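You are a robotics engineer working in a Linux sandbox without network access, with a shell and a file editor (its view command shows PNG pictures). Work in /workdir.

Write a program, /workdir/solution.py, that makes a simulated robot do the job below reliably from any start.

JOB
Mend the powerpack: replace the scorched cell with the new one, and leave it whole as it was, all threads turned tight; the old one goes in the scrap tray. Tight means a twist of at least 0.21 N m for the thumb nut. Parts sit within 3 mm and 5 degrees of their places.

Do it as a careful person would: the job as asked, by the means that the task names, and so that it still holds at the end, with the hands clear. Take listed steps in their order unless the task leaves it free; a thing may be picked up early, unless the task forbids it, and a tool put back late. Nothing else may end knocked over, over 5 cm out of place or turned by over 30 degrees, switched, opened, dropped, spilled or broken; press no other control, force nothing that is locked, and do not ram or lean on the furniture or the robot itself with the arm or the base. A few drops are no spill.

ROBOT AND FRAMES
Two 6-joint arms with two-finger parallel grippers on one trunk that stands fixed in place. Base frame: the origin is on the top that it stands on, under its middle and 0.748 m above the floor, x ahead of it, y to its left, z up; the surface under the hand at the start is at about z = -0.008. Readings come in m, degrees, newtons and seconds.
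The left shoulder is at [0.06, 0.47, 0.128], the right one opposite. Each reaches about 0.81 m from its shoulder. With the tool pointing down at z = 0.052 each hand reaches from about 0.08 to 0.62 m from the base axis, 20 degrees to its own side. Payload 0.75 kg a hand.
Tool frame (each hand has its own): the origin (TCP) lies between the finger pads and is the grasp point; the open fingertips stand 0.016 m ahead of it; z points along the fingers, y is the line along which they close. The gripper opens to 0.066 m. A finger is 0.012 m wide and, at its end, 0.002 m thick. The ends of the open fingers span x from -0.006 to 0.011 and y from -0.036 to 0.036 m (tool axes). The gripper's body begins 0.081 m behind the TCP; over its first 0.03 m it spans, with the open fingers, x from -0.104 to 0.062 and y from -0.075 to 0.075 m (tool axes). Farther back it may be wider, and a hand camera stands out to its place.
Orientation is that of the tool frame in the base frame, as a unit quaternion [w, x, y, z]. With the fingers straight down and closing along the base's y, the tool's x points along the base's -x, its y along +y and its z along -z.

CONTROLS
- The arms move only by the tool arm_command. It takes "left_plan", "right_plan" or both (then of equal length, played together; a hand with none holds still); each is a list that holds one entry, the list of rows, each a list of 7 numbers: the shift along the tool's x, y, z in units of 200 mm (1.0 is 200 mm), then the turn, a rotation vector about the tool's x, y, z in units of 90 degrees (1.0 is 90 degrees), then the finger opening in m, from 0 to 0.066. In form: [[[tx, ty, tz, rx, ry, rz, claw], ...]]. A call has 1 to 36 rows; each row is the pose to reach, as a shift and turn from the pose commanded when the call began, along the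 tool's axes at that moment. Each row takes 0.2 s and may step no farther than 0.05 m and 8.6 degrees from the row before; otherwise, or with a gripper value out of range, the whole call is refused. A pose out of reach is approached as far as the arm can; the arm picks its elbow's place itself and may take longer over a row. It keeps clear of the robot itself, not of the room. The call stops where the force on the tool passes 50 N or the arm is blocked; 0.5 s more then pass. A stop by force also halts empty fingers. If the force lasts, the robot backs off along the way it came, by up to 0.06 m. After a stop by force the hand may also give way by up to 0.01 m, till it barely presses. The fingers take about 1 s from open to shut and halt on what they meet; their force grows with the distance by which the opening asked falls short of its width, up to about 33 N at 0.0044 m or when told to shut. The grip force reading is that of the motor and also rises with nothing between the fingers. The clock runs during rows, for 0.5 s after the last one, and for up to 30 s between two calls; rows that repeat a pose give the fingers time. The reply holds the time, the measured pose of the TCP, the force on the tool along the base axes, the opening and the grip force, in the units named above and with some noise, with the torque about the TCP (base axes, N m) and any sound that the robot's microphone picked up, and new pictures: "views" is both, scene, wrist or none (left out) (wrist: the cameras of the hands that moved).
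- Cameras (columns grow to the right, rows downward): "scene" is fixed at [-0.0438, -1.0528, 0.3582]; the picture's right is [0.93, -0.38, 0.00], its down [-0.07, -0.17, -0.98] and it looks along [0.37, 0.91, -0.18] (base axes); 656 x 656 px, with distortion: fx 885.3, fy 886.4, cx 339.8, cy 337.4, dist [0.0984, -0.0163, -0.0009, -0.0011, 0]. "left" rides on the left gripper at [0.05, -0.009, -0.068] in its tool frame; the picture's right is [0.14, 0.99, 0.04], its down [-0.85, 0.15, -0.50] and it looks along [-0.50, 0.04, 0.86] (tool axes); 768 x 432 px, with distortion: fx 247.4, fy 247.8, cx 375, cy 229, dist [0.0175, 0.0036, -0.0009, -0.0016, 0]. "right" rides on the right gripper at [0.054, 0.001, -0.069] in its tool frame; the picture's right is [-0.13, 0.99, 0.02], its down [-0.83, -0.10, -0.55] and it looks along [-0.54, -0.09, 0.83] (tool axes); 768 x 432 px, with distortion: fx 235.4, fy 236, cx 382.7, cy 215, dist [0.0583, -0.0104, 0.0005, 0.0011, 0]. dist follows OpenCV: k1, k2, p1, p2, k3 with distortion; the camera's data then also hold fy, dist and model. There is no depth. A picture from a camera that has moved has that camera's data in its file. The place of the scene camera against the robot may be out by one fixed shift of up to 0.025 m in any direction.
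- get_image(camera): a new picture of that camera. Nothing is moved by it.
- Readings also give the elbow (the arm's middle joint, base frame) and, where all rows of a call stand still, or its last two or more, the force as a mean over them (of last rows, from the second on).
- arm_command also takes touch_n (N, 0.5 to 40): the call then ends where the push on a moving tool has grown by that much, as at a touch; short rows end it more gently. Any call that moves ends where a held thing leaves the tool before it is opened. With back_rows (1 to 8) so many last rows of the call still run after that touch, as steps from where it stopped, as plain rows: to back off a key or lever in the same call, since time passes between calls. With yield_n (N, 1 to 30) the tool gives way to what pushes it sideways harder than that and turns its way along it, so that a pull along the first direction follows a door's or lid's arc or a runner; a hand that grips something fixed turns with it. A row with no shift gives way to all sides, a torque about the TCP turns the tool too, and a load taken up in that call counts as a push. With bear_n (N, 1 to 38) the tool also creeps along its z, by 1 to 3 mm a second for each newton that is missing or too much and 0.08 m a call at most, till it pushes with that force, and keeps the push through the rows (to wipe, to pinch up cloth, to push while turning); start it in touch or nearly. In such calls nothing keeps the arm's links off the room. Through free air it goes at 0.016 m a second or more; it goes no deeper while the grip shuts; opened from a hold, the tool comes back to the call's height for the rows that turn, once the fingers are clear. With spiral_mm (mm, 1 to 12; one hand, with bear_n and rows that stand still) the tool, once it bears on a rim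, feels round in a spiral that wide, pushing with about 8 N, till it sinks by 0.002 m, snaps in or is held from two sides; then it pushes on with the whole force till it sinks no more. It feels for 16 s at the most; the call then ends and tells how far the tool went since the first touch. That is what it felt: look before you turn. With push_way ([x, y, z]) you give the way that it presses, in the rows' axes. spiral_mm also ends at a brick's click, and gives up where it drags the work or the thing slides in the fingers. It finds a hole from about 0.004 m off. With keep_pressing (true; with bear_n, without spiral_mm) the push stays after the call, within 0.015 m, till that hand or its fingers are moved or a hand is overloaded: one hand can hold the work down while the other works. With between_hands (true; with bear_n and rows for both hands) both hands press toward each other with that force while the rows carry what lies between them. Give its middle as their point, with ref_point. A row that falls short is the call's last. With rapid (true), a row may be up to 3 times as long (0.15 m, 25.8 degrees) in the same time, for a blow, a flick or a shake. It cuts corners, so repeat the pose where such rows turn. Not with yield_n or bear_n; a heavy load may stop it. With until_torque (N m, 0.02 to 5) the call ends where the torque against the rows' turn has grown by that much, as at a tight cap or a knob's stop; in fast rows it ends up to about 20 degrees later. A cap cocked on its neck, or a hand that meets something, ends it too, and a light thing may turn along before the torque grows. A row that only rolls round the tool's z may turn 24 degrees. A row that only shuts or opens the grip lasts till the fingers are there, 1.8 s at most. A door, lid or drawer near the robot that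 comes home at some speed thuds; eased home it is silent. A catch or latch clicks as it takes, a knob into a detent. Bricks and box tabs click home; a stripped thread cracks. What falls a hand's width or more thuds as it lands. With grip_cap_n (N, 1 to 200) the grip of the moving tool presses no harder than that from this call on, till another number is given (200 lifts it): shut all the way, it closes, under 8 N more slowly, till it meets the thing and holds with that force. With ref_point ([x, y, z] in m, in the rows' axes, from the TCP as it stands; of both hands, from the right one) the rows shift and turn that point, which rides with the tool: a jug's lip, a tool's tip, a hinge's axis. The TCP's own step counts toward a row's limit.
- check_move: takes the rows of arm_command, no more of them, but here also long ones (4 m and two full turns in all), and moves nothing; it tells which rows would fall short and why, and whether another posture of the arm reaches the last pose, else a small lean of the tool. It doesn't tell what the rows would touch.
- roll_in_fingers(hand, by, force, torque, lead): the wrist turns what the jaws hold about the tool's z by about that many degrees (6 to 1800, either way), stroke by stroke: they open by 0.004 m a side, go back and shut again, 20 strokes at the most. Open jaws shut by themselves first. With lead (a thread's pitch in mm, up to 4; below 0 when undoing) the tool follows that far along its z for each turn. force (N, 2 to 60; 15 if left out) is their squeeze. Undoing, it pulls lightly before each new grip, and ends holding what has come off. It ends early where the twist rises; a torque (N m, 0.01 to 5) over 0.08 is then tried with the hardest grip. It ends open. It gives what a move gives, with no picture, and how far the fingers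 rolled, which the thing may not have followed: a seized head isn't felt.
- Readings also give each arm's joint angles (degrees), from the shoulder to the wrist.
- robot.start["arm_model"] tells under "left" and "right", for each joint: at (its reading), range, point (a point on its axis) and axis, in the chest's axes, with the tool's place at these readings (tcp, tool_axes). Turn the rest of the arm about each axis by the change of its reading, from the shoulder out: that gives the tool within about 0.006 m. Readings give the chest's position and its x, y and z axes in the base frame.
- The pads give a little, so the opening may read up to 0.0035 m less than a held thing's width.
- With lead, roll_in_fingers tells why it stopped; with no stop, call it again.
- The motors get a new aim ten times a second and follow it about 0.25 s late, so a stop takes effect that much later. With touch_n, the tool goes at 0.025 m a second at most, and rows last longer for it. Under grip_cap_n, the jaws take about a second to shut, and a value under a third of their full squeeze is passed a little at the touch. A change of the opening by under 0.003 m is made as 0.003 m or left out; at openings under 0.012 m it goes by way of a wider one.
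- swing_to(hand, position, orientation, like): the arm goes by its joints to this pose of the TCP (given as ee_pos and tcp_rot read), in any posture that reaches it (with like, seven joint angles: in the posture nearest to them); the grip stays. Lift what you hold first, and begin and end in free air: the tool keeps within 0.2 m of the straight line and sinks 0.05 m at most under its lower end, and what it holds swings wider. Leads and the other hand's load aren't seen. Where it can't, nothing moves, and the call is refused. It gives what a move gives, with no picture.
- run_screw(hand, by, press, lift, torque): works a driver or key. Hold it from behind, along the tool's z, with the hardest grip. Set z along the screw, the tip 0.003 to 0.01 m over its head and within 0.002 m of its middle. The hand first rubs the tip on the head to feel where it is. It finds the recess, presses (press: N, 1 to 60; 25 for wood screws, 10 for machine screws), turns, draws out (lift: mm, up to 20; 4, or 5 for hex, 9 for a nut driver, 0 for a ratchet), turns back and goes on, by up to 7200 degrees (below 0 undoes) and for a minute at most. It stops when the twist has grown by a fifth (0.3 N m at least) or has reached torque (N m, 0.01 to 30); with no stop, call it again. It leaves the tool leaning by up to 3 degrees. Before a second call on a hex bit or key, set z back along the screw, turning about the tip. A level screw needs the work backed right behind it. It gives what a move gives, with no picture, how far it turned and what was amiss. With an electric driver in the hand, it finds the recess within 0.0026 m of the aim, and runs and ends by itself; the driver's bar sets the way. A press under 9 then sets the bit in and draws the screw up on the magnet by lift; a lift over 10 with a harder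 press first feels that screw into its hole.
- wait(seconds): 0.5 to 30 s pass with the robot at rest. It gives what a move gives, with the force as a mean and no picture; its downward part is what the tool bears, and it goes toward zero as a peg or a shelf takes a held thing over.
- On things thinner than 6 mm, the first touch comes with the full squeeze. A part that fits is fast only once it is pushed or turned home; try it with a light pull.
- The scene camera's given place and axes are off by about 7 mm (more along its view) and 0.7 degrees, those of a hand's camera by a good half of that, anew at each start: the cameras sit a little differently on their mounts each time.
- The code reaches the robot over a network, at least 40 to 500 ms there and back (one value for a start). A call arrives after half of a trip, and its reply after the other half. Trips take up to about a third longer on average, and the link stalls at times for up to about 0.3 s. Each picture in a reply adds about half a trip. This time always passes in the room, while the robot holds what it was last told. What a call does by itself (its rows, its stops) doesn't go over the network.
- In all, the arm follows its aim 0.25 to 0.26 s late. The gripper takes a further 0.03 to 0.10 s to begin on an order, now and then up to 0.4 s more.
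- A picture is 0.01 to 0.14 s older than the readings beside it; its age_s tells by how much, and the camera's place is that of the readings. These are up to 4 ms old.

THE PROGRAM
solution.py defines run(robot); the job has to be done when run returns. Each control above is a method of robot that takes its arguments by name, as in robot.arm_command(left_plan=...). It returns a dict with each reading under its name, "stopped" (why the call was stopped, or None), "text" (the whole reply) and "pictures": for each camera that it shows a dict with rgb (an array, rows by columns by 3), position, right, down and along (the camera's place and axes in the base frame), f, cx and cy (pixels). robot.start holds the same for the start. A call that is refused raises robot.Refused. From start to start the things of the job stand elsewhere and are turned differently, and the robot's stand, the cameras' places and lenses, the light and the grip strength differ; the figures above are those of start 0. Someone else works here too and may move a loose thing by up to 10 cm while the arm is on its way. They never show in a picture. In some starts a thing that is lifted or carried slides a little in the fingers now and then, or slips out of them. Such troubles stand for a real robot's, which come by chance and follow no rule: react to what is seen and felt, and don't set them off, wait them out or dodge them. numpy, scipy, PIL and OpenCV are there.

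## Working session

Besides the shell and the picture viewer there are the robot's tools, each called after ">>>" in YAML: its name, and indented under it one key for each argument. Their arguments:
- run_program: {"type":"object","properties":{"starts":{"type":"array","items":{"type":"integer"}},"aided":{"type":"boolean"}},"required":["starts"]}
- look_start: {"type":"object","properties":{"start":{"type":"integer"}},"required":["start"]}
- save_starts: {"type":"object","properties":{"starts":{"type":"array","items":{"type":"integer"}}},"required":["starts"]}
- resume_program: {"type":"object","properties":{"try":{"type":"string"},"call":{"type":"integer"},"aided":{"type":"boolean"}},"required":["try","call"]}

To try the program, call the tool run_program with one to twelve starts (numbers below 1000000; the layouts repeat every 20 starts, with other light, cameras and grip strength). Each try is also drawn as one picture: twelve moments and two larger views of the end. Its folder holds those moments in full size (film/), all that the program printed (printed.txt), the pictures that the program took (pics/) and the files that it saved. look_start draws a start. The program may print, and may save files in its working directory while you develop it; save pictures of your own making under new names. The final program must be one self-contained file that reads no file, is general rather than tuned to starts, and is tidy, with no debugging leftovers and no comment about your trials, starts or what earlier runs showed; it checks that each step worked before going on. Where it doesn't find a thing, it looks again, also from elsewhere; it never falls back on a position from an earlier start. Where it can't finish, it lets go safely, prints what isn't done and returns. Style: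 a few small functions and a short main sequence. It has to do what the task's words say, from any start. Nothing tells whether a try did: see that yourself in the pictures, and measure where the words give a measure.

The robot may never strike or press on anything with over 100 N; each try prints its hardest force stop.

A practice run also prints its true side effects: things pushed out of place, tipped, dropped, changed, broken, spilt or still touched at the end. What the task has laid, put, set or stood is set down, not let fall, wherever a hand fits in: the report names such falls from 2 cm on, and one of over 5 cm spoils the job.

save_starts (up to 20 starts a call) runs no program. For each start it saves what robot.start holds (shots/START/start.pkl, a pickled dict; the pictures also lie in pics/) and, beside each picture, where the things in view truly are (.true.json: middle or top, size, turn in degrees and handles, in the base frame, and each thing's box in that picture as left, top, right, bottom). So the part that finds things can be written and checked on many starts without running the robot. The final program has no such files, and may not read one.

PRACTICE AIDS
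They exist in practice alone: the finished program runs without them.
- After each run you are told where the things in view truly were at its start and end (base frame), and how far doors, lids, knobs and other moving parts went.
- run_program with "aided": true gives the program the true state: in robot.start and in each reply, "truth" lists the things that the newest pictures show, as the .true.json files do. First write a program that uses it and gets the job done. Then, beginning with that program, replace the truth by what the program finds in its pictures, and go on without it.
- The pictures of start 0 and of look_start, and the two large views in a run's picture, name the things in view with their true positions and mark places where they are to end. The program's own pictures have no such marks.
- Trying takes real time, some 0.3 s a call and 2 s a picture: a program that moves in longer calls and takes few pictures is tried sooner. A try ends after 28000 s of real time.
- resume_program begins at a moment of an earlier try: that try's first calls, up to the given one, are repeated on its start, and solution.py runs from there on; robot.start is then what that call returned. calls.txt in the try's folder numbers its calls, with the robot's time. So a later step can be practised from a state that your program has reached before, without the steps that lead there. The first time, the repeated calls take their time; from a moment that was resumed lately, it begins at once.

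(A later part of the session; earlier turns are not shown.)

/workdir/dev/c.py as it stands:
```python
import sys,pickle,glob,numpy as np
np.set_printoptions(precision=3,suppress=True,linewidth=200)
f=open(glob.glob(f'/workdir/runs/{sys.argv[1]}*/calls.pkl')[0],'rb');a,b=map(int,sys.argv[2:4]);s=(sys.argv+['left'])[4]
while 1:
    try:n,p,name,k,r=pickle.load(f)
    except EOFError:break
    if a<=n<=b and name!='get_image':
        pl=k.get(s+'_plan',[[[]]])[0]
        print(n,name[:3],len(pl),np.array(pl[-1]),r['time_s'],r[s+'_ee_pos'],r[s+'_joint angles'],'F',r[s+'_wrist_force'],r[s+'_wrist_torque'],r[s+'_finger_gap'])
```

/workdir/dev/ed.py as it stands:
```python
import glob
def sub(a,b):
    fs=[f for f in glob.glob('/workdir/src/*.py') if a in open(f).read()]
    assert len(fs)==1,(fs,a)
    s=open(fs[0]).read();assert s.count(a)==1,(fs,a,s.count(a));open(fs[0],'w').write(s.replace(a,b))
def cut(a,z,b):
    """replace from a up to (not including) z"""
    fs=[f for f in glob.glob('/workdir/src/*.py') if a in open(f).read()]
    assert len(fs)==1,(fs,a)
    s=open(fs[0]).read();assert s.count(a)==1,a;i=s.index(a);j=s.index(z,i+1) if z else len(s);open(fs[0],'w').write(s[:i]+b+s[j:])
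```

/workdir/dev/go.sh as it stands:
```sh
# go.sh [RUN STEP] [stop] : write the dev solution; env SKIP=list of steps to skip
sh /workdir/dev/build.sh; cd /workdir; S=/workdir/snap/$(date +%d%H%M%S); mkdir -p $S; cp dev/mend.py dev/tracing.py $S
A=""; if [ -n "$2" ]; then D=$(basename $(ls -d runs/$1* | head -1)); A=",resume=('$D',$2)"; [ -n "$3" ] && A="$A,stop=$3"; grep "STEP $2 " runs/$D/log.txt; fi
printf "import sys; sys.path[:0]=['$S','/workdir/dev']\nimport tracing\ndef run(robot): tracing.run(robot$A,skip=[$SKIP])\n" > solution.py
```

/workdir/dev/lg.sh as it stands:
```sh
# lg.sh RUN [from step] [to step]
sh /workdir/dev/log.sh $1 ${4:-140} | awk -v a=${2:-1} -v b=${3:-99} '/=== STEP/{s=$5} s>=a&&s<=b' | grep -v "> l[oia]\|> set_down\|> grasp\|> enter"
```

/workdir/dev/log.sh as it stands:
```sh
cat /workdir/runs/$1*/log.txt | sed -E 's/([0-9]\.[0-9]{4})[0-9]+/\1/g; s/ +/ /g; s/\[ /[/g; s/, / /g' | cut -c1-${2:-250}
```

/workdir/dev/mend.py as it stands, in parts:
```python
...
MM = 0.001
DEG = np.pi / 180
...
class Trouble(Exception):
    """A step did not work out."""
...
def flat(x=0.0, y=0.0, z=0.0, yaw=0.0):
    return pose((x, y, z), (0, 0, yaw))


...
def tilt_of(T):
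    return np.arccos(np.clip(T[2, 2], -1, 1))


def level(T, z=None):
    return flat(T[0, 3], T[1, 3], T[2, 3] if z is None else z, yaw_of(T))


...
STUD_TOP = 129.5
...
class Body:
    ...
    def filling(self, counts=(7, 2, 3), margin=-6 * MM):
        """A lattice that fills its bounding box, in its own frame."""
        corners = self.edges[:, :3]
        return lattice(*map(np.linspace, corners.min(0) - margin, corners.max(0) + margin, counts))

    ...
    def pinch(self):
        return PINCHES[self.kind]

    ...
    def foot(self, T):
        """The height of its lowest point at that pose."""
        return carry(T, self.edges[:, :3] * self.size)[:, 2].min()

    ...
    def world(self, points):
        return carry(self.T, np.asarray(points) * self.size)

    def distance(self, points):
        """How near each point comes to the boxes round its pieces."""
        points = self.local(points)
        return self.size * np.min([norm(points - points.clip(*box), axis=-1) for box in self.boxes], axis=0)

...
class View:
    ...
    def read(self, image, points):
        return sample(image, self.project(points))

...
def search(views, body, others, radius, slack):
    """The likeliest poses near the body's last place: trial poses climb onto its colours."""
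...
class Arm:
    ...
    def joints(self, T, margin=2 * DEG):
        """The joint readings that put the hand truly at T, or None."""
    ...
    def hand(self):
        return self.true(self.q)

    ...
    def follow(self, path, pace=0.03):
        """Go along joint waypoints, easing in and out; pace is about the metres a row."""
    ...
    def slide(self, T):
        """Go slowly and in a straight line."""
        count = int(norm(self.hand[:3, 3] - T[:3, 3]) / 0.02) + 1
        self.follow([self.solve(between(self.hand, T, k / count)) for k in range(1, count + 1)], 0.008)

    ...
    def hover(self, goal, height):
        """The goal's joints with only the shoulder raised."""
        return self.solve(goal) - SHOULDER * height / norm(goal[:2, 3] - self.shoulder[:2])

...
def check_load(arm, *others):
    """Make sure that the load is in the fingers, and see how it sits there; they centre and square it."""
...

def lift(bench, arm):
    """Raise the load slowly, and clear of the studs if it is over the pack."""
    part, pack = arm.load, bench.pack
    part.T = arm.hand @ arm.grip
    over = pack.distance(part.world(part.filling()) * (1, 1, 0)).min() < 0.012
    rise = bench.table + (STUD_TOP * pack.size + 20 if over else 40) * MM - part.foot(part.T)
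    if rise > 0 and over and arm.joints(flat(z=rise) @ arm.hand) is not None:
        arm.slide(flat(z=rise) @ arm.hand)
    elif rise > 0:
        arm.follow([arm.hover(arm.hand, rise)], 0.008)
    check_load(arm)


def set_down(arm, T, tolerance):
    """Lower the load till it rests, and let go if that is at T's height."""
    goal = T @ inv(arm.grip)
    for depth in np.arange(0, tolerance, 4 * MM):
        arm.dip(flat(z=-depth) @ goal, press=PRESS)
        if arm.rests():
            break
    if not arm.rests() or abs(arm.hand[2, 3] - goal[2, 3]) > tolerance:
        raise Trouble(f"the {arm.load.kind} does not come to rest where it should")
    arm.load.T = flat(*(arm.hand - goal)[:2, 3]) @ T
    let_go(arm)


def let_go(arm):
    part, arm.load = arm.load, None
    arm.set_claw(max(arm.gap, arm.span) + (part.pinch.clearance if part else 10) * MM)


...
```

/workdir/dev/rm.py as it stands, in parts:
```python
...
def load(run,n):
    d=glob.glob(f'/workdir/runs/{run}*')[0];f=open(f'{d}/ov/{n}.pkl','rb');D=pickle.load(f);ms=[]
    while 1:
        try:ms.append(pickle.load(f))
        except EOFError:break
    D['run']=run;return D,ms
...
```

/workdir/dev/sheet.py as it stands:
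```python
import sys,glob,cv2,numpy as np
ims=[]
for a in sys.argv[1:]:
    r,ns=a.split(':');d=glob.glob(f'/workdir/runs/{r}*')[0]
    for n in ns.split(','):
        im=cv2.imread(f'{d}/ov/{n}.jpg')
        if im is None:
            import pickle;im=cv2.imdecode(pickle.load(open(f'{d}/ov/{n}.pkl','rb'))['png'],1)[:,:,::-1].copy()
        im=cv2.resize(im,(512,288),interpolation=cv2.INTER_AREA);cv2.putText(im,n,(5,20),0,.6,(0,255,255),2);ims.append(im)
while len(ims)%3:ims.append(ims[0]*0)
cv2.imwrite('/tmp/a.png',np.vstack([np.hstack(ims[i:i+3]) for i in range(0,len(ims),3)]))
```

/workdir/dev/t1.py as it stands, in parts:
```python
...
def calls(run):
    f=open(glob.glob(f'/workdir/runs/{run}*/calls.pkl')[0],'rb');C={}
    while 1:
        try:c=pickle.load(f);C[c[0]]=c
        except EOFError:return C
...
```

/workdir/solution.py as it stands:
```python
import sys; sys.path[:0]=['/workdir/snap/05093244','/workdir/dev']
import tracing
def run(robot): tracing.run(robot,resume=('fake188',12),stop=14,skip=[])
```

```bash
cd /workdir; cut -c1-200 runs/071_start188/log.txt | sed 's/  */ /g' | head -50; cd dev; python c.py 071_start188 395 425; python sheet.py 071_start188:100,101,102,103
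```

```text
[386 p96] === STEP 12 put_on pad t0 cpu1
[387 p96] > locate left pad t1241
[387 p96] > seek pad t1241
[394 p99] match pad 0.00 c0.00 d [ 0. 0. 0. 0. 0. -0.] err[ 51.7 57.3 -105.9] tilt9 mytilt0
[394 p99] match pad 0.55 c0.97 d [ 0. -0. -0. -0. 0. -0.] err[-0. 1.8 0.7] tilt9 mytilt12
[394 p99] > grasp left pad [ 3. 0. 18.7 -0. ] t1261
[396 p100] match pad 0.89 c1.00 d [ 0.2 4.3 -1.3 -0.3 0.3 2.3] err[5.5 2.2 1.2] tilt9 
[400 p100] settle [-0.1 -0.2 -0. -0.3 -0.4 -0. ]
[402 p100] dip [ 0.7 0.3 0.2 -0.3 -0.5 0. ] lag0.18
[403 p100] set_claw gap 0.0377
[403 p100] > lift left t1302
[404 p100] slide [ -1.2 0.6 -12.6 1.8 1.2 0.3] lag-3.62
[405 p101] match pad 0.88 c1.00 d [ 0. -0. -0.3 -0.1 -1.1 -0. ] err[ 5.5 3.3 -0.3] tilt8 
[405 p101] check_load x3.2 z8.2 pitch0.7
[405 p101] > lay_aside left t1305
[405 p101] spot [ 80. 220. -4.1 -0. -0. -0. ]
[405 p101] > lay left [ 80. 220. -4.1 -0. -0. -0. ] t1305
[406 p101] arm_command STOP stopped in row 22 (left hand): the force on the tool passed its limit at 74 N (the readings are from after the stop); the commanded pose is now the measured one
[407 p101] TROUBLE in lay stopped in row 22 (left hand): the force on the tool passed its limit at 74 N (the readings are from after the stop); the commanded pose is now the measured one
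[407 p101] SAID put on pad: stopped in row 22 (left hand): the force on the tool passed its limit at 74 N (the readings are from after the stop); the commanded pose is now the measured one
[407 p101] > lift left t1316
[408 p102] match pad 0.87 c1.00 d [ 0. 0.1 2.1 0. 1.8 -0.5] err[3.7 0.7 0.5] tilt6 
[408 p102] check_load x3.0 z6.1 pitch-1.1
[408 p102] > lay_aside left t1316
[408 p102] spot [ 80. 220. -4.1 -0. 0. 0. ]
[408 p102] > lay left [ 80. 220. -4.1 -0. 0. 0. ] t1316
[409 p102] arm_command STOP stopped in row 7 (left hand): the force on the tool passed its limit at 62 N (the readings are from after the stop); the commanded pose is now the measured one
[410 p102] TROUBLE in lay stopped in row 7 (left hand): the force on the tool passed its limit at 62 N (the readings are from after the stop); the commanded pose is now the measured one
[410 p102] SAID put on pad: stopped in row 7 (left hand): the force on the tool passed its limit at 62 N (the readings are from after the stop); the commanded pose is now the measured one
[410 p102] > lift left t1323
[411 p103] match pad 0.90 c1.00 d [ 0. 0.1 0.6 0.1 1.4 -1. ] err[3.4 0.5 0.6] tilt7 
[411 p103] check_load x2.8 z5.5 pitch-2.6
[411 p103] > lay_aside left t1323
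[411 p103] spot [ 80. 220. -4.1 0. 0. -0. ]
[411 p103] > lay left [ 80. 220. -4.1 0. 0. -0. ] t1323
[412 p103] arm_command STOP stopped in row 7 (left hand): the force on the tool passed its limit at 60 N (the readings are from after the stop); the commanded pose is now the measured one
[413 p103] TROUBLE in lay stopped in row 7 (left hand): the force on the tool passed its limit at 60 N (the readings are from after the stop); the commanded pose is now the measured one
[413 p103] SAID put on pad: stopped in row 7 (left hand): the force on the tool passed its limit at 60 N (the readings are from after the stop); the commanded pose is now the measured one
[413 p103] > lift left t1330
[414 p104] match pad 0.92 c1.00 d [ 0. 0.1 0.2 0.1 1.1 -1.1] err[3.1 0.8 1.1] tilt8 
[414 p104] check_load x2.7 z5.3 pitch-3.7
[414 p104] > lay_aside left t1330
[414 p104] spot [ 80. 220. -4.1 -0. 0. 0. ]
[414 p104] > lay left [ 80. 220. -4.1 -0. 0. 0. ] t1330
[415 p104] arm_command STOP stopped in row 7 (left hand): the force on the tool passed its limit at 62 N (the readings are from after the stop); the commanded pose is now the measured one
[416 p104] TROUBLE in lay stopped in row 7 (left hand): the force on the tool passed its limit at 62 N (the readings are from after the stop); the commanded pose is now the measured one
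[416 p104] SAID put on pad: stopped in row 7 (left hand): the force on the tool passed its limit at 62 N (the readings are from after the stop); the commanded pose is now the measured one
[416 p104] > lift left t1338
[417 p105] match pad 0.91 c1.00 d [ 0. 0.1 0.3 0.2 1. -1.2] err[3.5 0.6 2.4] tilt9 
[417 p105] check_load x2.6 z5.0 pitch-4.6
395 arm 29 [-0.165  0.037 -0.253  0.119 -0.232  1.29   0.058] 1283.1 [0.2626, 0.1058, 0.1873] [62.9, 0.8, 0.0, 98.6, -4.5, 64.1, -12.4] F [5.7, -10.5, 3.0] [0.22, 0.17, 0.0] 0.0587
397 arm 4 [-0.005  0.013  0.097  0.01   0.029 -0.026  0.058] 1285.6 [0.266, 0.1057, 0.1772] [62.2, 2.2, 0.0, 98.6, -4.1, 63.9, -11.5] F [-5.4, 9.2, -4.8] [-0.12, -0.1, -0.04] 0.0587
398 arm 10 [ 0.003 -0.003 -0.025 -0.004 -0.01   0.005  0.058] 1288.5 [0.2659, 0.1052, 0.1771] [62.3, 2.2, 0.0, 98.6, -4.2, 63.8, -11.2] F [1.6, -2.4, -0.9] [0.12, 0.14, 0.01] 0.0587
399 arm 10 [-0.     0.004 -0.    -0.003 -0.     0.001  0.058] 1291.4 [0.2669, 0.1059, 0.1772] [62.3, 2.2, 0.0, 98.6, -4.5, 64.0, -11.6] F [-0.1, -1.5, -2.0] [0.14, 0.06, 0.01] 0.0587
400 arm 10 [ 0.    -0.    -0.     0.     0.    -0.004  0.058] 1294.3 [0.2671, 0.105, 0.1775] [62.3, 2.2, 0.0, 98.6, -4.4, 63.7, -11.2] F [0.5, -2.0, -0.2] [0.22, 0.1, 0.01] 0.0587
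401 arm 17 [ 0.04  -0.025  0.212  0.015  0.063  0.005  0.058] 1298.6 [0.2691, 0.1034, 0.144] [62.2, 6.8, 0.0, 98.6, -4.6, 63.8, -11.2] F [-0.5, 2.1, 2.8] [0.21, 0.15, 0.0] 0.0587
402 arm 4 [ 0.004 -0.003  0.029  0.002  0.009  0.001  0.058] 1300.3 [0.2692, 0.1031, 0.1383] [62.2, 7.5, 0.0, 98.6, -4.6, 63.7, -11.2] F [0.2, 0.1, 3.8] [0.21, 0.11, 0.03] 0.0587
403 arm 3 [-0.005  0.005 -0.049 -0.003 -0.014 -0.001  0.   ] 1302.3 [0.2689, 0.1028, 0.1382] [62.3, 7.5, 0.0, 98.6, -4.4, 63.7, -11.2] F [1.1, -4.7, 0.7] [0.15, 0.02, -0.05] 0.0377
404 arm 9 [-0.051  0.029 -0.312  0.    -0.014  0.002  0.   ] 1305.0 [0.2673, 0.1033, 0.1791] [62.3, 7.0, 0.0, 91.0, -3.8, 73.9, -12.1] F [1.6, -0.9, -16.2] [-0.24, -0.12, -0.01] 0.0376
406 arm 24 [ 0.878 -0.855  0.523  0.062  0.112 -0.88   0.   ] 1314.4 [0.084, 0.1887, 0.1035] [84.1, -16.2, 0.0, 132.6, 1.9, 52.0, 85.6] F [0.4, 3.3, 4.9] [-0.01, 0.01, 0.01] 0.0381
407 swi 1 [] 1315.5 [0.084, 0.1887, 0.1035] [84.1, -16.1, 0.0, 132.6, 1.9, 52.0, 85.6] F [0.6, -0.3, 8.3] [0.1, 0.03, 0.0] 0.0381
409 arm 9 [ 0.014  0.136  0.226 -0.032 -0.013 -0.016  0.   ] 1321.8 [0.0834, 0.1834, 0.1036] [85.4, -15.0, 0.0, 131.4, -0.1, 52.3, 88.0] F [-1.3, 4.3, 1.6] [-0.06, 0.02, 0.07] 0.0379
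410 swi 1 [] 1322.9 [0.0835, 0.1834, 0.1036] [85.4, -15.0, 0.0, 131.4, -0.1, 52.3, 88.0] F [-0.4, -0.1, 6.5] [0.0, 0.02, -0.03] 0.0379
412 arm 9 [ 0.018  0.162  0.225 -0.027 -0.013 -0.021  0.   ] 1329.2 [0.0831, 0.1849, 0.1036] [86.4, -15.4, 0.0, 131.8, -1.9, 52.2, 90.9] F [-0.3, 4.1, 1.3] [-0.1, 0.01, 0.06] 0.0379
413 swi 1 [] 1330.3 [0.0831, 0.1849, 0.1036] [86.4, -15.4, 0.0, 131.8, -1.9, 52.2, 90.9] F [1.2, -0.1, 5.5] [0.02, 0.04, -0.03] 0.0379
415 arm 9 [ 0.021  0.156  0.227 -0.029 -0.011 -0.013  0.   ] 1336.7 [0.0824, 0.1838, 0.1039] [87.5, -15.4, 0.0, 131.8, -3.6, 51.9, 93.3] F [0.0, 4.8, -0.5] [-0.12, -0.01, 0.05] 0.0377
416 swi 1 [] 1337.8 [0.0824, 0.1839, 0.1039] [87.5, -15.3, 0.0, 131.8, -3.6, 51.9, 93.3] F [1.0, 0.3, 4.9] [-0.01, 0.05, 0.0] 0.0377
418 arm 9 [ 0.023  0.163  0.228 -0.031 -0.007 -0.01   0.   ] 1344.2 [0.0814, 0.1832, 0.1037] [88.3, -15.1, 0.0, 131.7, -4.7, 52.1, 94.9] F [-0.5, 3.0, 5.1] [0.37, 0.15, 0.05] 0.0377
419 swi 1 [] 1345.4 [0.0814, 0.1832, 0.1037] [88.3, -15.1, 0.0, 131.6, -4.7, 52.1, 94.9] F [-0.4, 0.4, 7.5] [0.25, 0.12, -0.05] 0.0377
421 arm 20 [-0.412  0.242  0.239 -0.05  -0.046 -0.34   0.   ] 1354.4 [0.1687, 0.2048, 0.1018] [70.5, -15.7, 0.0, 132.7, -5.1, 50.7, 109.8] F [-0.5, 3.3, 5.8] [-0.06, 0.02, 0.03] 0.0303
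422 swi 1 [] 1355.5 [0.1685, 0.2049, 0.102] [70.5, -15.7, 0.0, 132.7, -5.0, 50.8, 109.8] F [0.9, 1.0, 7.9] [-0.08, 0.18, -0.02] 0.0299
```

View /tmp/a.png

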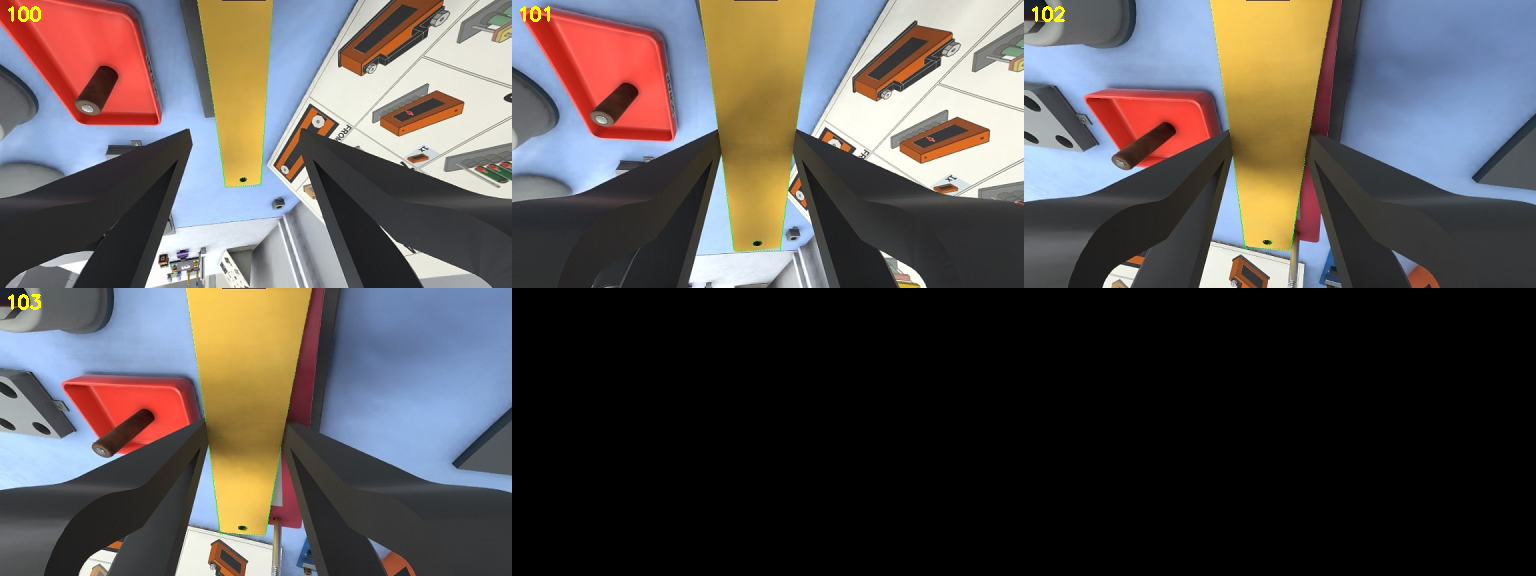

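```bash
cd /workdir/dev; python - <<'E'
import glob,re,pickle,numpy as np
rows=[]
for d in sorted(glob.glob('/workdir/runs/06[2-8]*')+glob.glob('/workdir/runs/07*')):
    try:L=open(d+'/log.txt').read().split('\n');f=open(d+'/calls.pkl','rb')
    except:continue
    Rs={}
    while 1:
        try:n,p,name,k,r=pickle.load(f);Rs[n]=r
        except EOFError:break
    st=''
    for a,b in zip(L,L[1:]):
        if 'STEP' in a:st=a.split('STEP')[1].split(' t')[0]+a.split('STEP')[1].split()[2]
        if '> lift' in a and 'slide' in b:
            n=int(b[1:].split()[0]);e=np.array(re.search(r'slide \[(.*)\]',b)[1].split(),float);s='left' if 'left' in a else 'right'
            rows.append((e[2],Rs[n][s+'_wrist_force'][2],d[14:],st,n))
rows.sort()
print(len(rows));[print(r) for r in rows[:10]];print();[print(r) for r in sorted(rows,key=lambda r:r[1])[:6]]
E
```

```text
385
(np.float64(-12.6), -16.2, '071_start188', ' 12 put_on padpad', 404)
(np.float64(-4.6), -9.5, '068_start175', ' 5hood', 192)
(np.float64(-2.9), -8.2, '064_start148', ' 6board', 203)
(np.float64(-2.9), -7.3, '070_start188', ' 4handle', 169)
(np.float64(-2.8), -10.7, '068_start177', ' 5hood', 191)
(np.float64(-2.8), -10.3, '064_start155', ' 5hood', 186)
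(np.float64(-2.6), -8.5, '063_start124', ' 5hood', 184)
(np.float64(-2.6), -8.1, '063_start132', ' 5hood', 187)
(np.float64(-2.6), -7.6, '063_start132', ' 8bar', 241)
(np.float64(-2.6), -5.8, '063_start130', ' 2nut', 110)

(np.float64(-12.6), -16.2, '071_start188', ' 12 put_on padpad', 404)
(np.float64(-0.9), -10.9, '064_start148', ' 5hood', 186)
(np.float64(-1.9), -10.8, '070_start194', ' 5hood', 173)
(np.float64(-2.8), -10.7, '068_start177', ' 5hood', 191)
(np.float64(-2.4), -10.4, '068_start172', ' 5hood', 190)
(np.float64(0.8), -10.4, '062_start108', ' 5hood', 206)
```

```bash
cd /workdir/dev; python - <<'E'
from ed import *
cut("def lift(bench, arm):","def set_down(",'''def draw_off(arm, height):
    """Draw the load up the studs to that height; a slanting plate would bind on them, so its low end rises first."""
    part, start, T = arm.load, arm.hand, arm.load.T
    if part.pinch.symmetry == 1 and 3 * DEG < tilt_of(T) < 20 * DEG:
        T = flat(z=0.065 * abs(T[2, 0])) @ level(T)
        arm.slide(T @ inv(arm.grip))
    goal = flat(z=height - part.foot(T)) @ T @ inv(arm.grip)
    arm.slide(goal)
    if arm.hand[2, 3] < goal[2, 3] - 8 * MM:
        arm.slide(start)
        let_go(arm)
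        part.astray = True
        raise Trouble(f"the {part.kind} does not come off the pack")


def lift(bench, arm):
    """Raise the load slowly, and clear of the studs if it is over the pack."""
    part, pack = arm.load, bench.pack
    part.T = arm.hand @ arm.grip
    over = pack.distance(part.world(part.filling()) * (1, 1, 0)).min() < 0.012
    height = bench.table + (STUD_TOP * pack.size + 20 if over else 40) * MM
    rise = height - part.foot(part.T)
    if rise > 0 and over and arm.joints(flat(z=rise) @ arm.hand) is not None:
        draw_off(arm, height)
    elif rise > 0:
        arm.follow([arm.hover(arm.hand, rise)], 0.008)
    check_load(arm)


''')
E
cd ..; sh dev/go.sh fake188 12 14; awk 'length>120' dev/mend.py
```

```text
(no output)
```

>>> resume_program:
  try: "070_start188"
  call: 386
  aided: true

```text
start 188: the program ran to its end; ended at 1461 s after 79 calls; force stops 0; side effects: none; picture: runs/072_start188/film.png
truly, at the start (base frame, m): powerpack base middle [0.308, 0.099, 0.063], turned -65.0 degrees; cell middle [0.202, -0.23, 0.028], turned 117.0 degrees; pack hood middle [0.308, 0.099, 0.057], turned -65.0 degrees; carrying handle middle [0.308, 0.099, 0.128], turned -65.0 degrees; thumb nut middle [0.269, 0.184, 0.128], turned -139.0 degrees; thumb nut middle [0.348, 0.013, 0.129], turned -85.0 degrees; pack scrap top [0.141, 0.039, -0.003], turned 92.0 degrees; leaflet middle [0.506, 0.027, 0.118], turned -92.0 degrees; scrap tray middle [0.141, 0.039, 0.008], turned 92.0 degrees
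truly, at the end (base frame, m): powerpack base middle [0.267, 0.102, 0.063], turned -80.0 degrees; cell middle [0.255, 0.168, 0.039], turned -111.0 degrees; cell middle [0.26, 0.141, 0.039], turned -80.0 degrees; cell middle [0.265, 0.115, 0.039], turned -80.0 degrees; cell middle [0.27, 0.089, 0.039], turned -80.0 degrees; cell middle [0.275, 0.062, 0.039], turned -80.0 degrees; cell middle [0.279, 0.036, 0.039], turned -80.0 degrees; contact bar middle [0.267, 0.102, 0.078], turned -80.0 degrees; spacer pad middle [0.267, 0.102, 0.088], turned -80.0 degrees; charging board middle [0.267, 0.103, 0.1], turned -80.0 degrees; pack hood middle [0.418, 0.416, 0.046], turned 0.0 degrees; carrying handle middle [0.359, 0.526, 0.012], turned 30.0 degrees; scorched cell middle [0.14, 0.035, 0.032], turned 92.0 degrees; pack scrap top [0.141, 0.039, -0.003], turned 92.0 degrees; scrap tray middle [0.141, 0.039, 0.008], turned 92.0 degrees; leaflet middle [0.506, 0.027, 0.118], turned -92.0 degrees
```

```bash
cd /workdir; cut -c1-200 runs/072_start188/log.txt | sed 's/  */ /g' | head -34; sh dev/lg.sh 070_start193 14 15 150 | head -70;  sh dev/lg.sh 070_start193 18 19 150; sh dev/lg.sh 070_start195 17 18 150 | grep -B8 -A16 SAID
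```

```text
[386 p96] === STEP 12 put_on pad t0 cpu1
[387 p96] > locate left pad t1241
[387 p96] > seek pad t1241
[394 p99] match pad 0.00 c0.00 d [ 0. 0. 0. -0. 0. 0.] err[ 57.9 47.3 -102.8] tilt12 mytilt1
[394 p99] match pad 0.56 c1.00 d [-0. 0. -0. 0. -0. -0.1] err[4. 3. 3.3] tilt12 mytilt12
[394 p99] > grasp left pad [ 3. 0. 18.7 -0. ] t1261
[396 p100] match pad 0.95 c1.00 d [ 0. 0.8 -0.9 0. 0.3 0.7] err[5. 3. 2.1] tilt12 
[397 p100] settle [ 0.4 0.1 -0. -0.3 -0.2 0.2]
[401 p100] dip [ 0.6 1.5 -2.3 0.5 0. 0.2] lag-0.11
[402 p100] set_claw gap 0.0372
[402 p100] > lift left t1297
[403 p100] slide [-0.7 -1. -0.2 0.2 0. 0.1] lag-0.36
[404 p100] slide [-0.7 -1.5 -0.9 0.4 0.3 0.1] lag-2.64
[405 p101] match pad 0.96 c1.00 d [ 0. 0.1 -0. 0. -2.9 0.3] err[5.3 2.9 2.2] tilt2 
[405 p101] check_load x1.3 z5.9 pitch3.4
[405 p101] > lay_aside left t1302
[405 p101] spot [ 80. 220. -4.1 0. -0. -0. ]
[405 p101] > lay left [ 80. 220. -4.1 0. -0. -0. ] t1302
[407 p102] match pad 0.97 c1.00 d [ 0. 0.1 -0.1 0.1 -0.1 0.3] err[ 3. -0.1 1.9] tilt9 
[407 p102] check_load x1.3 z6.0 pitch3.5
[408 p102] > set_down left [ 80. 220. -4.1 0. -0. -0. ] 0.012 t1314
[409 p102] dip [-0.7 1.2 -0.3 0.4 0.2 -0.3] lag1.41
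[410 p102] > locate left pad t1322
[413 p103] match pad 0.98 c1.00 d [0. 0. 0. 0. 0. 0.] err[ 3.5 -0.4 2.1] tilt0 
[413 p103] > locate left pack t1327
[415 p104] match pack 0.96 c1.00 d [-0. 0. 0. 0. 0. 0.] err[4.3 2.8 1.6] tilt0 
[415 p104] > locate left pad t1334
[417 p105] match pad 0.99 c1.00 d [ 0. -0. 0. -0. 0. 0.] err[ 3.3 -0.4 1.8] tilt0 
[417 p105] > grasp left pad [ 3. 0. 18.7 -0. ] t1343
[419 p106] match pad 0.98 c1.00 d [ 0. -0. 0. -0. 0. 0.] err[ 3.1 -0.3 2.1] tilt0 
[420 p106] settle [-0.3 0.1 -0. -0.1 -0. 0. ]
[422 p106] dip [-0.5 -0.6 -0. -0.3 -0.1 0.2] lag0.21
[423 p106] set_claw gap 0.0372
[424 p107] match pad 0.98 c1.00 d [-0.2 -0.6 -0.2 0. 0.1 -0. ] err[2.9 0.1 2. ] tilt0 
[439 p107] === STEP 14 put_on hood t1326 cpu236
[442 p108] match pack 0.75 c0.58 d [0. 0. -0. 0. -0. -0.] err[1.3 0.8 0.8] tilt0 
[444 p109] match hood 0.98 c1.00 d [-0. -0.1 0. -0.1 -0.1 -0. ] err[2.8 0.3 3.9] tilt0 
[446 p110] match hood 0.94 c1.00 d [-0. -0.1 -0. -0.1 -0. -0. ] err[2.7 0.4 3.8] tilt0 
[450 p110] settle [-0.1 0.1 0. -0.5 0.1 -0.2]
[453 p110] dip [0.5 -0.3 -1.1 -0.2 0.4 -0.1] lag-0.47
[454 p110] set_claw gap 0.0521
[455 p111] match hood 0.97 c1.00 d [1.1 -0.5 0. -0.1 -0.5 0. ] err[3. 1.1 4. ] tilt0 
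[455 p111] match hood 0.95 c1.00 d [-0.2 -0.1 0. -0.1 -0. -0. ] err[2.8 1.1 4. ] tilt0 
[457 p112] match hood 0.95 c1.00 d [0.1 0. 0. -0.3 -0.5 0.1] err[1.2 1.1 4.1] tilt6 
[457 p112] check_load x3.7 z7.3 pitch0.9
[459 p113] match hood 0.96 c1.00 d [0. 0. -0. -0.2 -0. 0.1] err[1.7 1.2 3.2] tilt0 
[459 p113] check_load x3.6 z7.3 pitch0.9
[464 p113] settle [-0.5 -0.3 -0. -0.2 0.4 0.1]
[465 p113] slide [0.1 0.4 -0.2 -0.1 0.1 -0. ] lag0.06
[471 p113] settle [-0.3 0.2 0. -0.3 0.5 0.1]
[472 p113] dip [0.7 0.8 -4.8 0.6 0.5 0.3] lag0.25
[473 p114] match hood 0.93 c0.57 d [0. 0. 0.1 -0.1 3.5 0.2] err[3.2 0.8 3.3] tilt4 
[473 p114] check_load x3.6 z7.2 pitch-2.6
[477 p114] settle [0.3 -0.2 0. -0.5 0.6 0.1]
[478 p114] dip [0.9 -0.1 0.7 -0.4 0.6 0.2] lag1.08
[479 p115] match hood 0.93 c0.71 d [0.1 0. 0. -0.1 0.4 0.2] err[3. 1.6 2.6] tilt1 
[479 p115] check_load x3.5 z7.2 pitch-3.1
[485 p115] settle [-0.3 0.1 0. 0.1 0.5 0.2]
[486 p115] dip [-0.3 -0.4 1.5 -0.2 0.6 0.2] lag1.21
[487 p116] match hood 0.94 c0.71 d [0.1 0. 0. -0.1 0.2 0.2] err[3.5 1.6 3.3] tilt1 
[487 p116] check_load x3.5 z7.2 pitch-3.3
[493 p116] settle [-0.3 0.2 0. -0.3 0.6 0.2]
[494 p116] dip [-0.4 -0.6 1.4 -0.5 0.5 0.4] lag1.17
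[495 p117] match hood 0.94 c0.71 d [0. 0. 0. -0. 0.5 0.2] err[3.1 1.5 3.2] tilt1 
[495 p117] check_load x3.4 z7.2 pitch-3.8
[499 p117] settle [-0.2 0.1 0. -0.2 0.7 -0. ]
[500 p117] dip [-0.4 -0.7 1.4 -0.6 0.9 0.1] lag1.22
[501 p118] match hood 0.92 c0.67 d [0. 0. 0.1 -0. 0.6 0.2] err[2.5 0.9 3.2] tilt1 
[501 p118] check_load x3.4 z7.1 pitch-4.4
[506 p118] settle [-0.4 0.2 0. 0.2 0.8 -0. ]
[507 p118] dip [1.1 0.6 -3. 0.8 0.5 0. ] lag0.57
[508 p119] match hood 0.94 c0.62 d [0. 0. 0.1 -0.1 2.2 0.2] err[3.3 1.7 3.1] tilt3 
[508 p119] check_load x3.4 z7.0 pitch-6.6
[515 p119] settle [0.1 0. 0. -0.6 0.5 0.1]
[516 p119] dip [0.4 0.9 -4.1 0.1 0.3 0.1] lag0.48
[517 p120] match hood 0.94 c0.57 d [0. 0. 0.1 -0. 3.6 0.1] err[2.7 1. 3.8] tilt4 
[517 p120] check_load x3.3 z6.9 pitch-10.2
[524 p120] settle [1. 0.3 0. -0.2 0. -0.3]
[525 p120] dip [1. 0.3 -6.6 0.8 0.4 -0.2] lag-0.02
[526 p121] match hood 0.94 c0.43 d [0. 0. 0. -0. 0.5 0.1] err[3.4 1.2 3.4] tilt1 
[526 p121] check_load x3.3 z6.9 pitch-10.6
[527 p121] slide [1.2 0.6 -0. 0.1 0.1 0. ] lag-0.13
[528 p121] dip [1.8 1. 1.4 0.8 0.1 0.1] lag1.71
[529 p121] === STEP 15 put_on handle t1544 cpu247
[531 p122] match pack 0.95 c1.00 d [0. -0.1 -0. -0. 0. -0. ] err[0.7 1. 2. ] tilt0 
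[533 p123] match handle 0.75 c1.00 d [-0. -0. 0. -0. 0. 0.] err[3.3 -0.4 5.4] tilt0 
[535 p124] match handle 0.77 c1.00 d [-0. -0.1 0. -0.1 0. 0. ] err[4.3 0.7 3.4] tilt0 
[540 p124] settle [-0.1 0.2 0. -0.6 -0. -0.1]
[541 p124] dip [0.6 0.3 0.3 -0.2 -0.1 -0.3] lag-0.29
[542 p124] set_claw gap 0.0216
[543 p125] match handle 0.73 c1.00 d [-1.1 -0.4 0.2 -0.3 -0.5 -0.1] err[2.4 -0.1 3.6] tilt0 
[543 p125] match handle 0.65 c1.00 d [-8.8 0.2 -0.4 0.3 0.7 0.1] err[-5.1 -4.3 3.8] tilt0 
[545 p126] match handle 0.66 c1.00 d [-0.1 0. -0.2 -0.1 -0.3 0.3] err[3. 0.7 4.3] tilt8 
[545 p126] check_load x4.9 z9.6 pitch0.3
[548 p127] match handle 0.63 c1.00 d [0.1 0. -0. -0.2 -0.1 0.3] err[1.5 0. 3.5] tilt0 
[548 p127] check_load x4.8 z9.6 pitch0.4
[550 p127] settle [0.3 0.4 0. -0.1 0. -0.1]
[551 p127] dip [0.4 -0.3 -6.1 0.6 0.1 -0.1] lag0.11
[552 p128] match handle 0.63 c1.00 d [0.1 0. 0. -0.1 0.1 0.3] err[2.3 -0.7 2.9] tilt1 
[552 p128] check_load x4.7 z9.5 pitch0.3
[553 p128] slide [0.3 -0.2 -1.8 0.2 0.1 -0. ] lag-1.39
[554 p128] dip [0.8 -0.4 -0.2 1.2 0.3 0. ] lag1.26
[742 p144] === STEP 18 put_pack_back t2048 cpu282
[745 p145] match pack 0.79 c0.77 d [-0. -0. -0. -0. -0. -0.] err[0.8 0.7 1.9] tilt0 
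[745 p145] === STEP 19 clear_hands t2056 cpu286
[746 p145] END t2067 cpu286
[669 p130] stroke -18 tq 0.04 free -879 [268.6 -3.1 131.7 -14.3] gap 0.0248 lag[-2. -0.2]
[670 p130] stroke -18 tq 0.02 free -897 [268.9 -3.5 131.7 -32.2] gap 0.0248 lag[-1.1 -0.3]
[671 p130] stroke -18 tq 0.01 free -915 [268.9 -4.3 130.9 -50.2] gap 0.0248 lag[-1.2 -0.3]
[672 p130] stroke -18 tq 0.06 free -933 [268.3 -4.2 130.9 -68.3] gap 0.0248 lag[-1.9 -0.3]
[673 p130] stroke -18 tq 0.06 free -951 [268.2 -4.2 130.9 -86.4] gap 0.0248 lag[-1.8 -0.2]
[674 p130] stroke -18 tq 0.08 free -969 [268.2 -4.2 130.9 -104.3] gap 0.0248 lag[-1.8 -0.3]
[675 p130] stroke -18 tq 0.28 free -987 [268.2 -4.2 130.9 -121.5] gap 0.0248 lag[-1.8 -1.1]
[677 p130] stroke -12 tq 0.33 free -999 [267.2 -3.3 127.2 -133.5] gap 0.025 lag[-1.3 -1.2]
[677 p130] SAID put on nut: the fingers have slid along the nut
[681 p131] match pack 0.74 c0.64 d [-0.1 0. 0.1 0. 0.1 -0. ] err[-0.5 -0.4 0.2] tilt0 
[684 p132] match nut 0.77 c1.00 d [0.8 0.6 1.9 0. -0. 20.6] err[-2.3 -1. 3.9] tilt0 
[687 p132] settle [-0. 0.3 -0. -0.1 0.5 0.1]
[689 p132] dip [-0.1 1.2 -0.2 0. 0.5 0.1] lag-0.45
[690 p132] set_claw gap 0.0248
[691 p132] stroke -18 tq 0.58 free -1017 [267.4 -1.2 132. 81.8] gap 0.0248 lag[-0.7 -2.3]
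[692 p132] === STEP 18 put_pack_back t1802 cpu270
[696 p133] match pack 0.76 c0.66 d [-0.2 0. 0.1 0. 0. 0. ] err[-0.9 -0.5 0.2] tilt0 
[698 p134] match pack 0.62 c0.46 d [0. -0. -0. -0. 0. 0.] err[-0.5 -2.1 0.8] tilt0 
[701 p134] settle [-0.2 -0.4 0. -0.1 0.1 0. ]
[703 p134] dip [0.8 -1.7 -1.1 -0.4 -0. 0.2] lag-0.37
[704 p134] set_claw gap 0.053
[705 p134] haul [0.3 -1.7 0. -0.2 -0. 0.2] lag-1.51
[709 p135] match pack 0.74 c0.66 d [-0.1 0. 0. 0. 0. 0. ] err[-0.4 -0.8 0.4] tilt0 
```

```bash
cd /workdir; grep -il "crack" runs/*/log.txt runs/*/printed.txt | head; grep -h "stroke" runs/*/log.txt | grep -o "stroke [-0-9]* tq [0-9.]*" | sort -k4 -n -r | head -8; grep -h "twist_home" runs/*/log.txt | head -20 | cut -c1-160; cat dev/rec.py
```

```text
stroke -12 tq 0.66
stroke -12 tq 0.59
stroke -18 tq 0.58
stroke -18 tq 0.58
stroke -5 tq 0.57
stroke -12 tq 0.55
stroke -6 tq 0.54
stroke -6 tq 0.53
[660 p151]  twist_home False [0.03, 0.02, 0.01] [301.3 220.  139.8 -86.8] gap 0.0 lag[-0.  -0.9 -0.5  0.   0.1 -0.3]
[709 p153]  twist_home False [-0.19, -0.23, -0.03] [320.6 222.9 133.2 -66.1] gap 0.0 lag[ 0.  -1.  -0.5  0.1  0.  -0.5]
[762 p156]  twist_home False [-0.11, -0.28, 0.04] [337.2 231.4 133.8 -46. ] gap 0.0 lag[-0.  -1.  -0.5  0.2  0.1 -0.2]
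[790 p159]  twist_home False [-0.22, -0.22, 0.05] [312.  291.1 139.2 -77.6] gap 0.0 lag[ 0.1 -0.8 -0.5  0.1 -0.1 -0.4]
[825 p162]  twist_home False [0.06, 0.18, 0.04] [305.1 320.9 133.6   2.8] gap 0.0 lag[-0.  -0.7 -0.5  0.1  0.1 -0.7]
"""dev only: records calls and replies"""
import pickle, numpy as np, time
np.set_printoptions(precision=2,suppress=True,linewidth=200)
class Rec:
    def __init__(s,robot):
        s.r=robot;s.start=robot.start;s.Refused=robot.Refused;s.n=0;s.npic=0;s.f=open('calls.pkl','wb');s.truth={};s.logf=open('log.txt','w');s.last=robot.start;s.t=0;s.truth_now=[]
    def log(s,*a):
        print(f'[{s.n} p{s.npic}]',*a,file=s.logf,flush=True)
    def __getattr__(s,name):
        def call(**k):
            s.n+=1
            try: r=getattr(s.r,name)(**k)
            except s.Refused as e:
                s.log('REFUSED',name,e);raise
            if r.get('pictures'):s.npic+=1;s.truth_now=r.get('truth') or []
            s.last=r;s.t=r.get('time_s',s.t)
            pickle.dump((s.n,s.npic,name,k,{a:b for a,b in r.items() if a!='pictures'}),s.f);s.f.flush()
            extra=[l for l in r['text'].split('\n') if not l.startswith(('left_','right_','chest','time_s','left joints','right joints','taken','head'))]
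            extra=[l for l in extra if not l.startswith("stops so far")]
            if r.get("stopped") or (extra and name!='check_move'):s.log(name,'STOP' if r.get('stopped') else '',' | '.join(extra) or r.get('stopped'))
            return r
        return call
```

```bash
cd /workdir; sh dev/go.sh; cat solution.py; df -h /workdir | tail -1; du -sh runs
```

```text
import sys; sys.path[:0]=['/workdir/snap/05100121','/workdir/dev']
import tracing
def run(robot): tracing.run(robot,skip=[])
/dev/vda        252G   26G   57G  31% /
24G	runs
```

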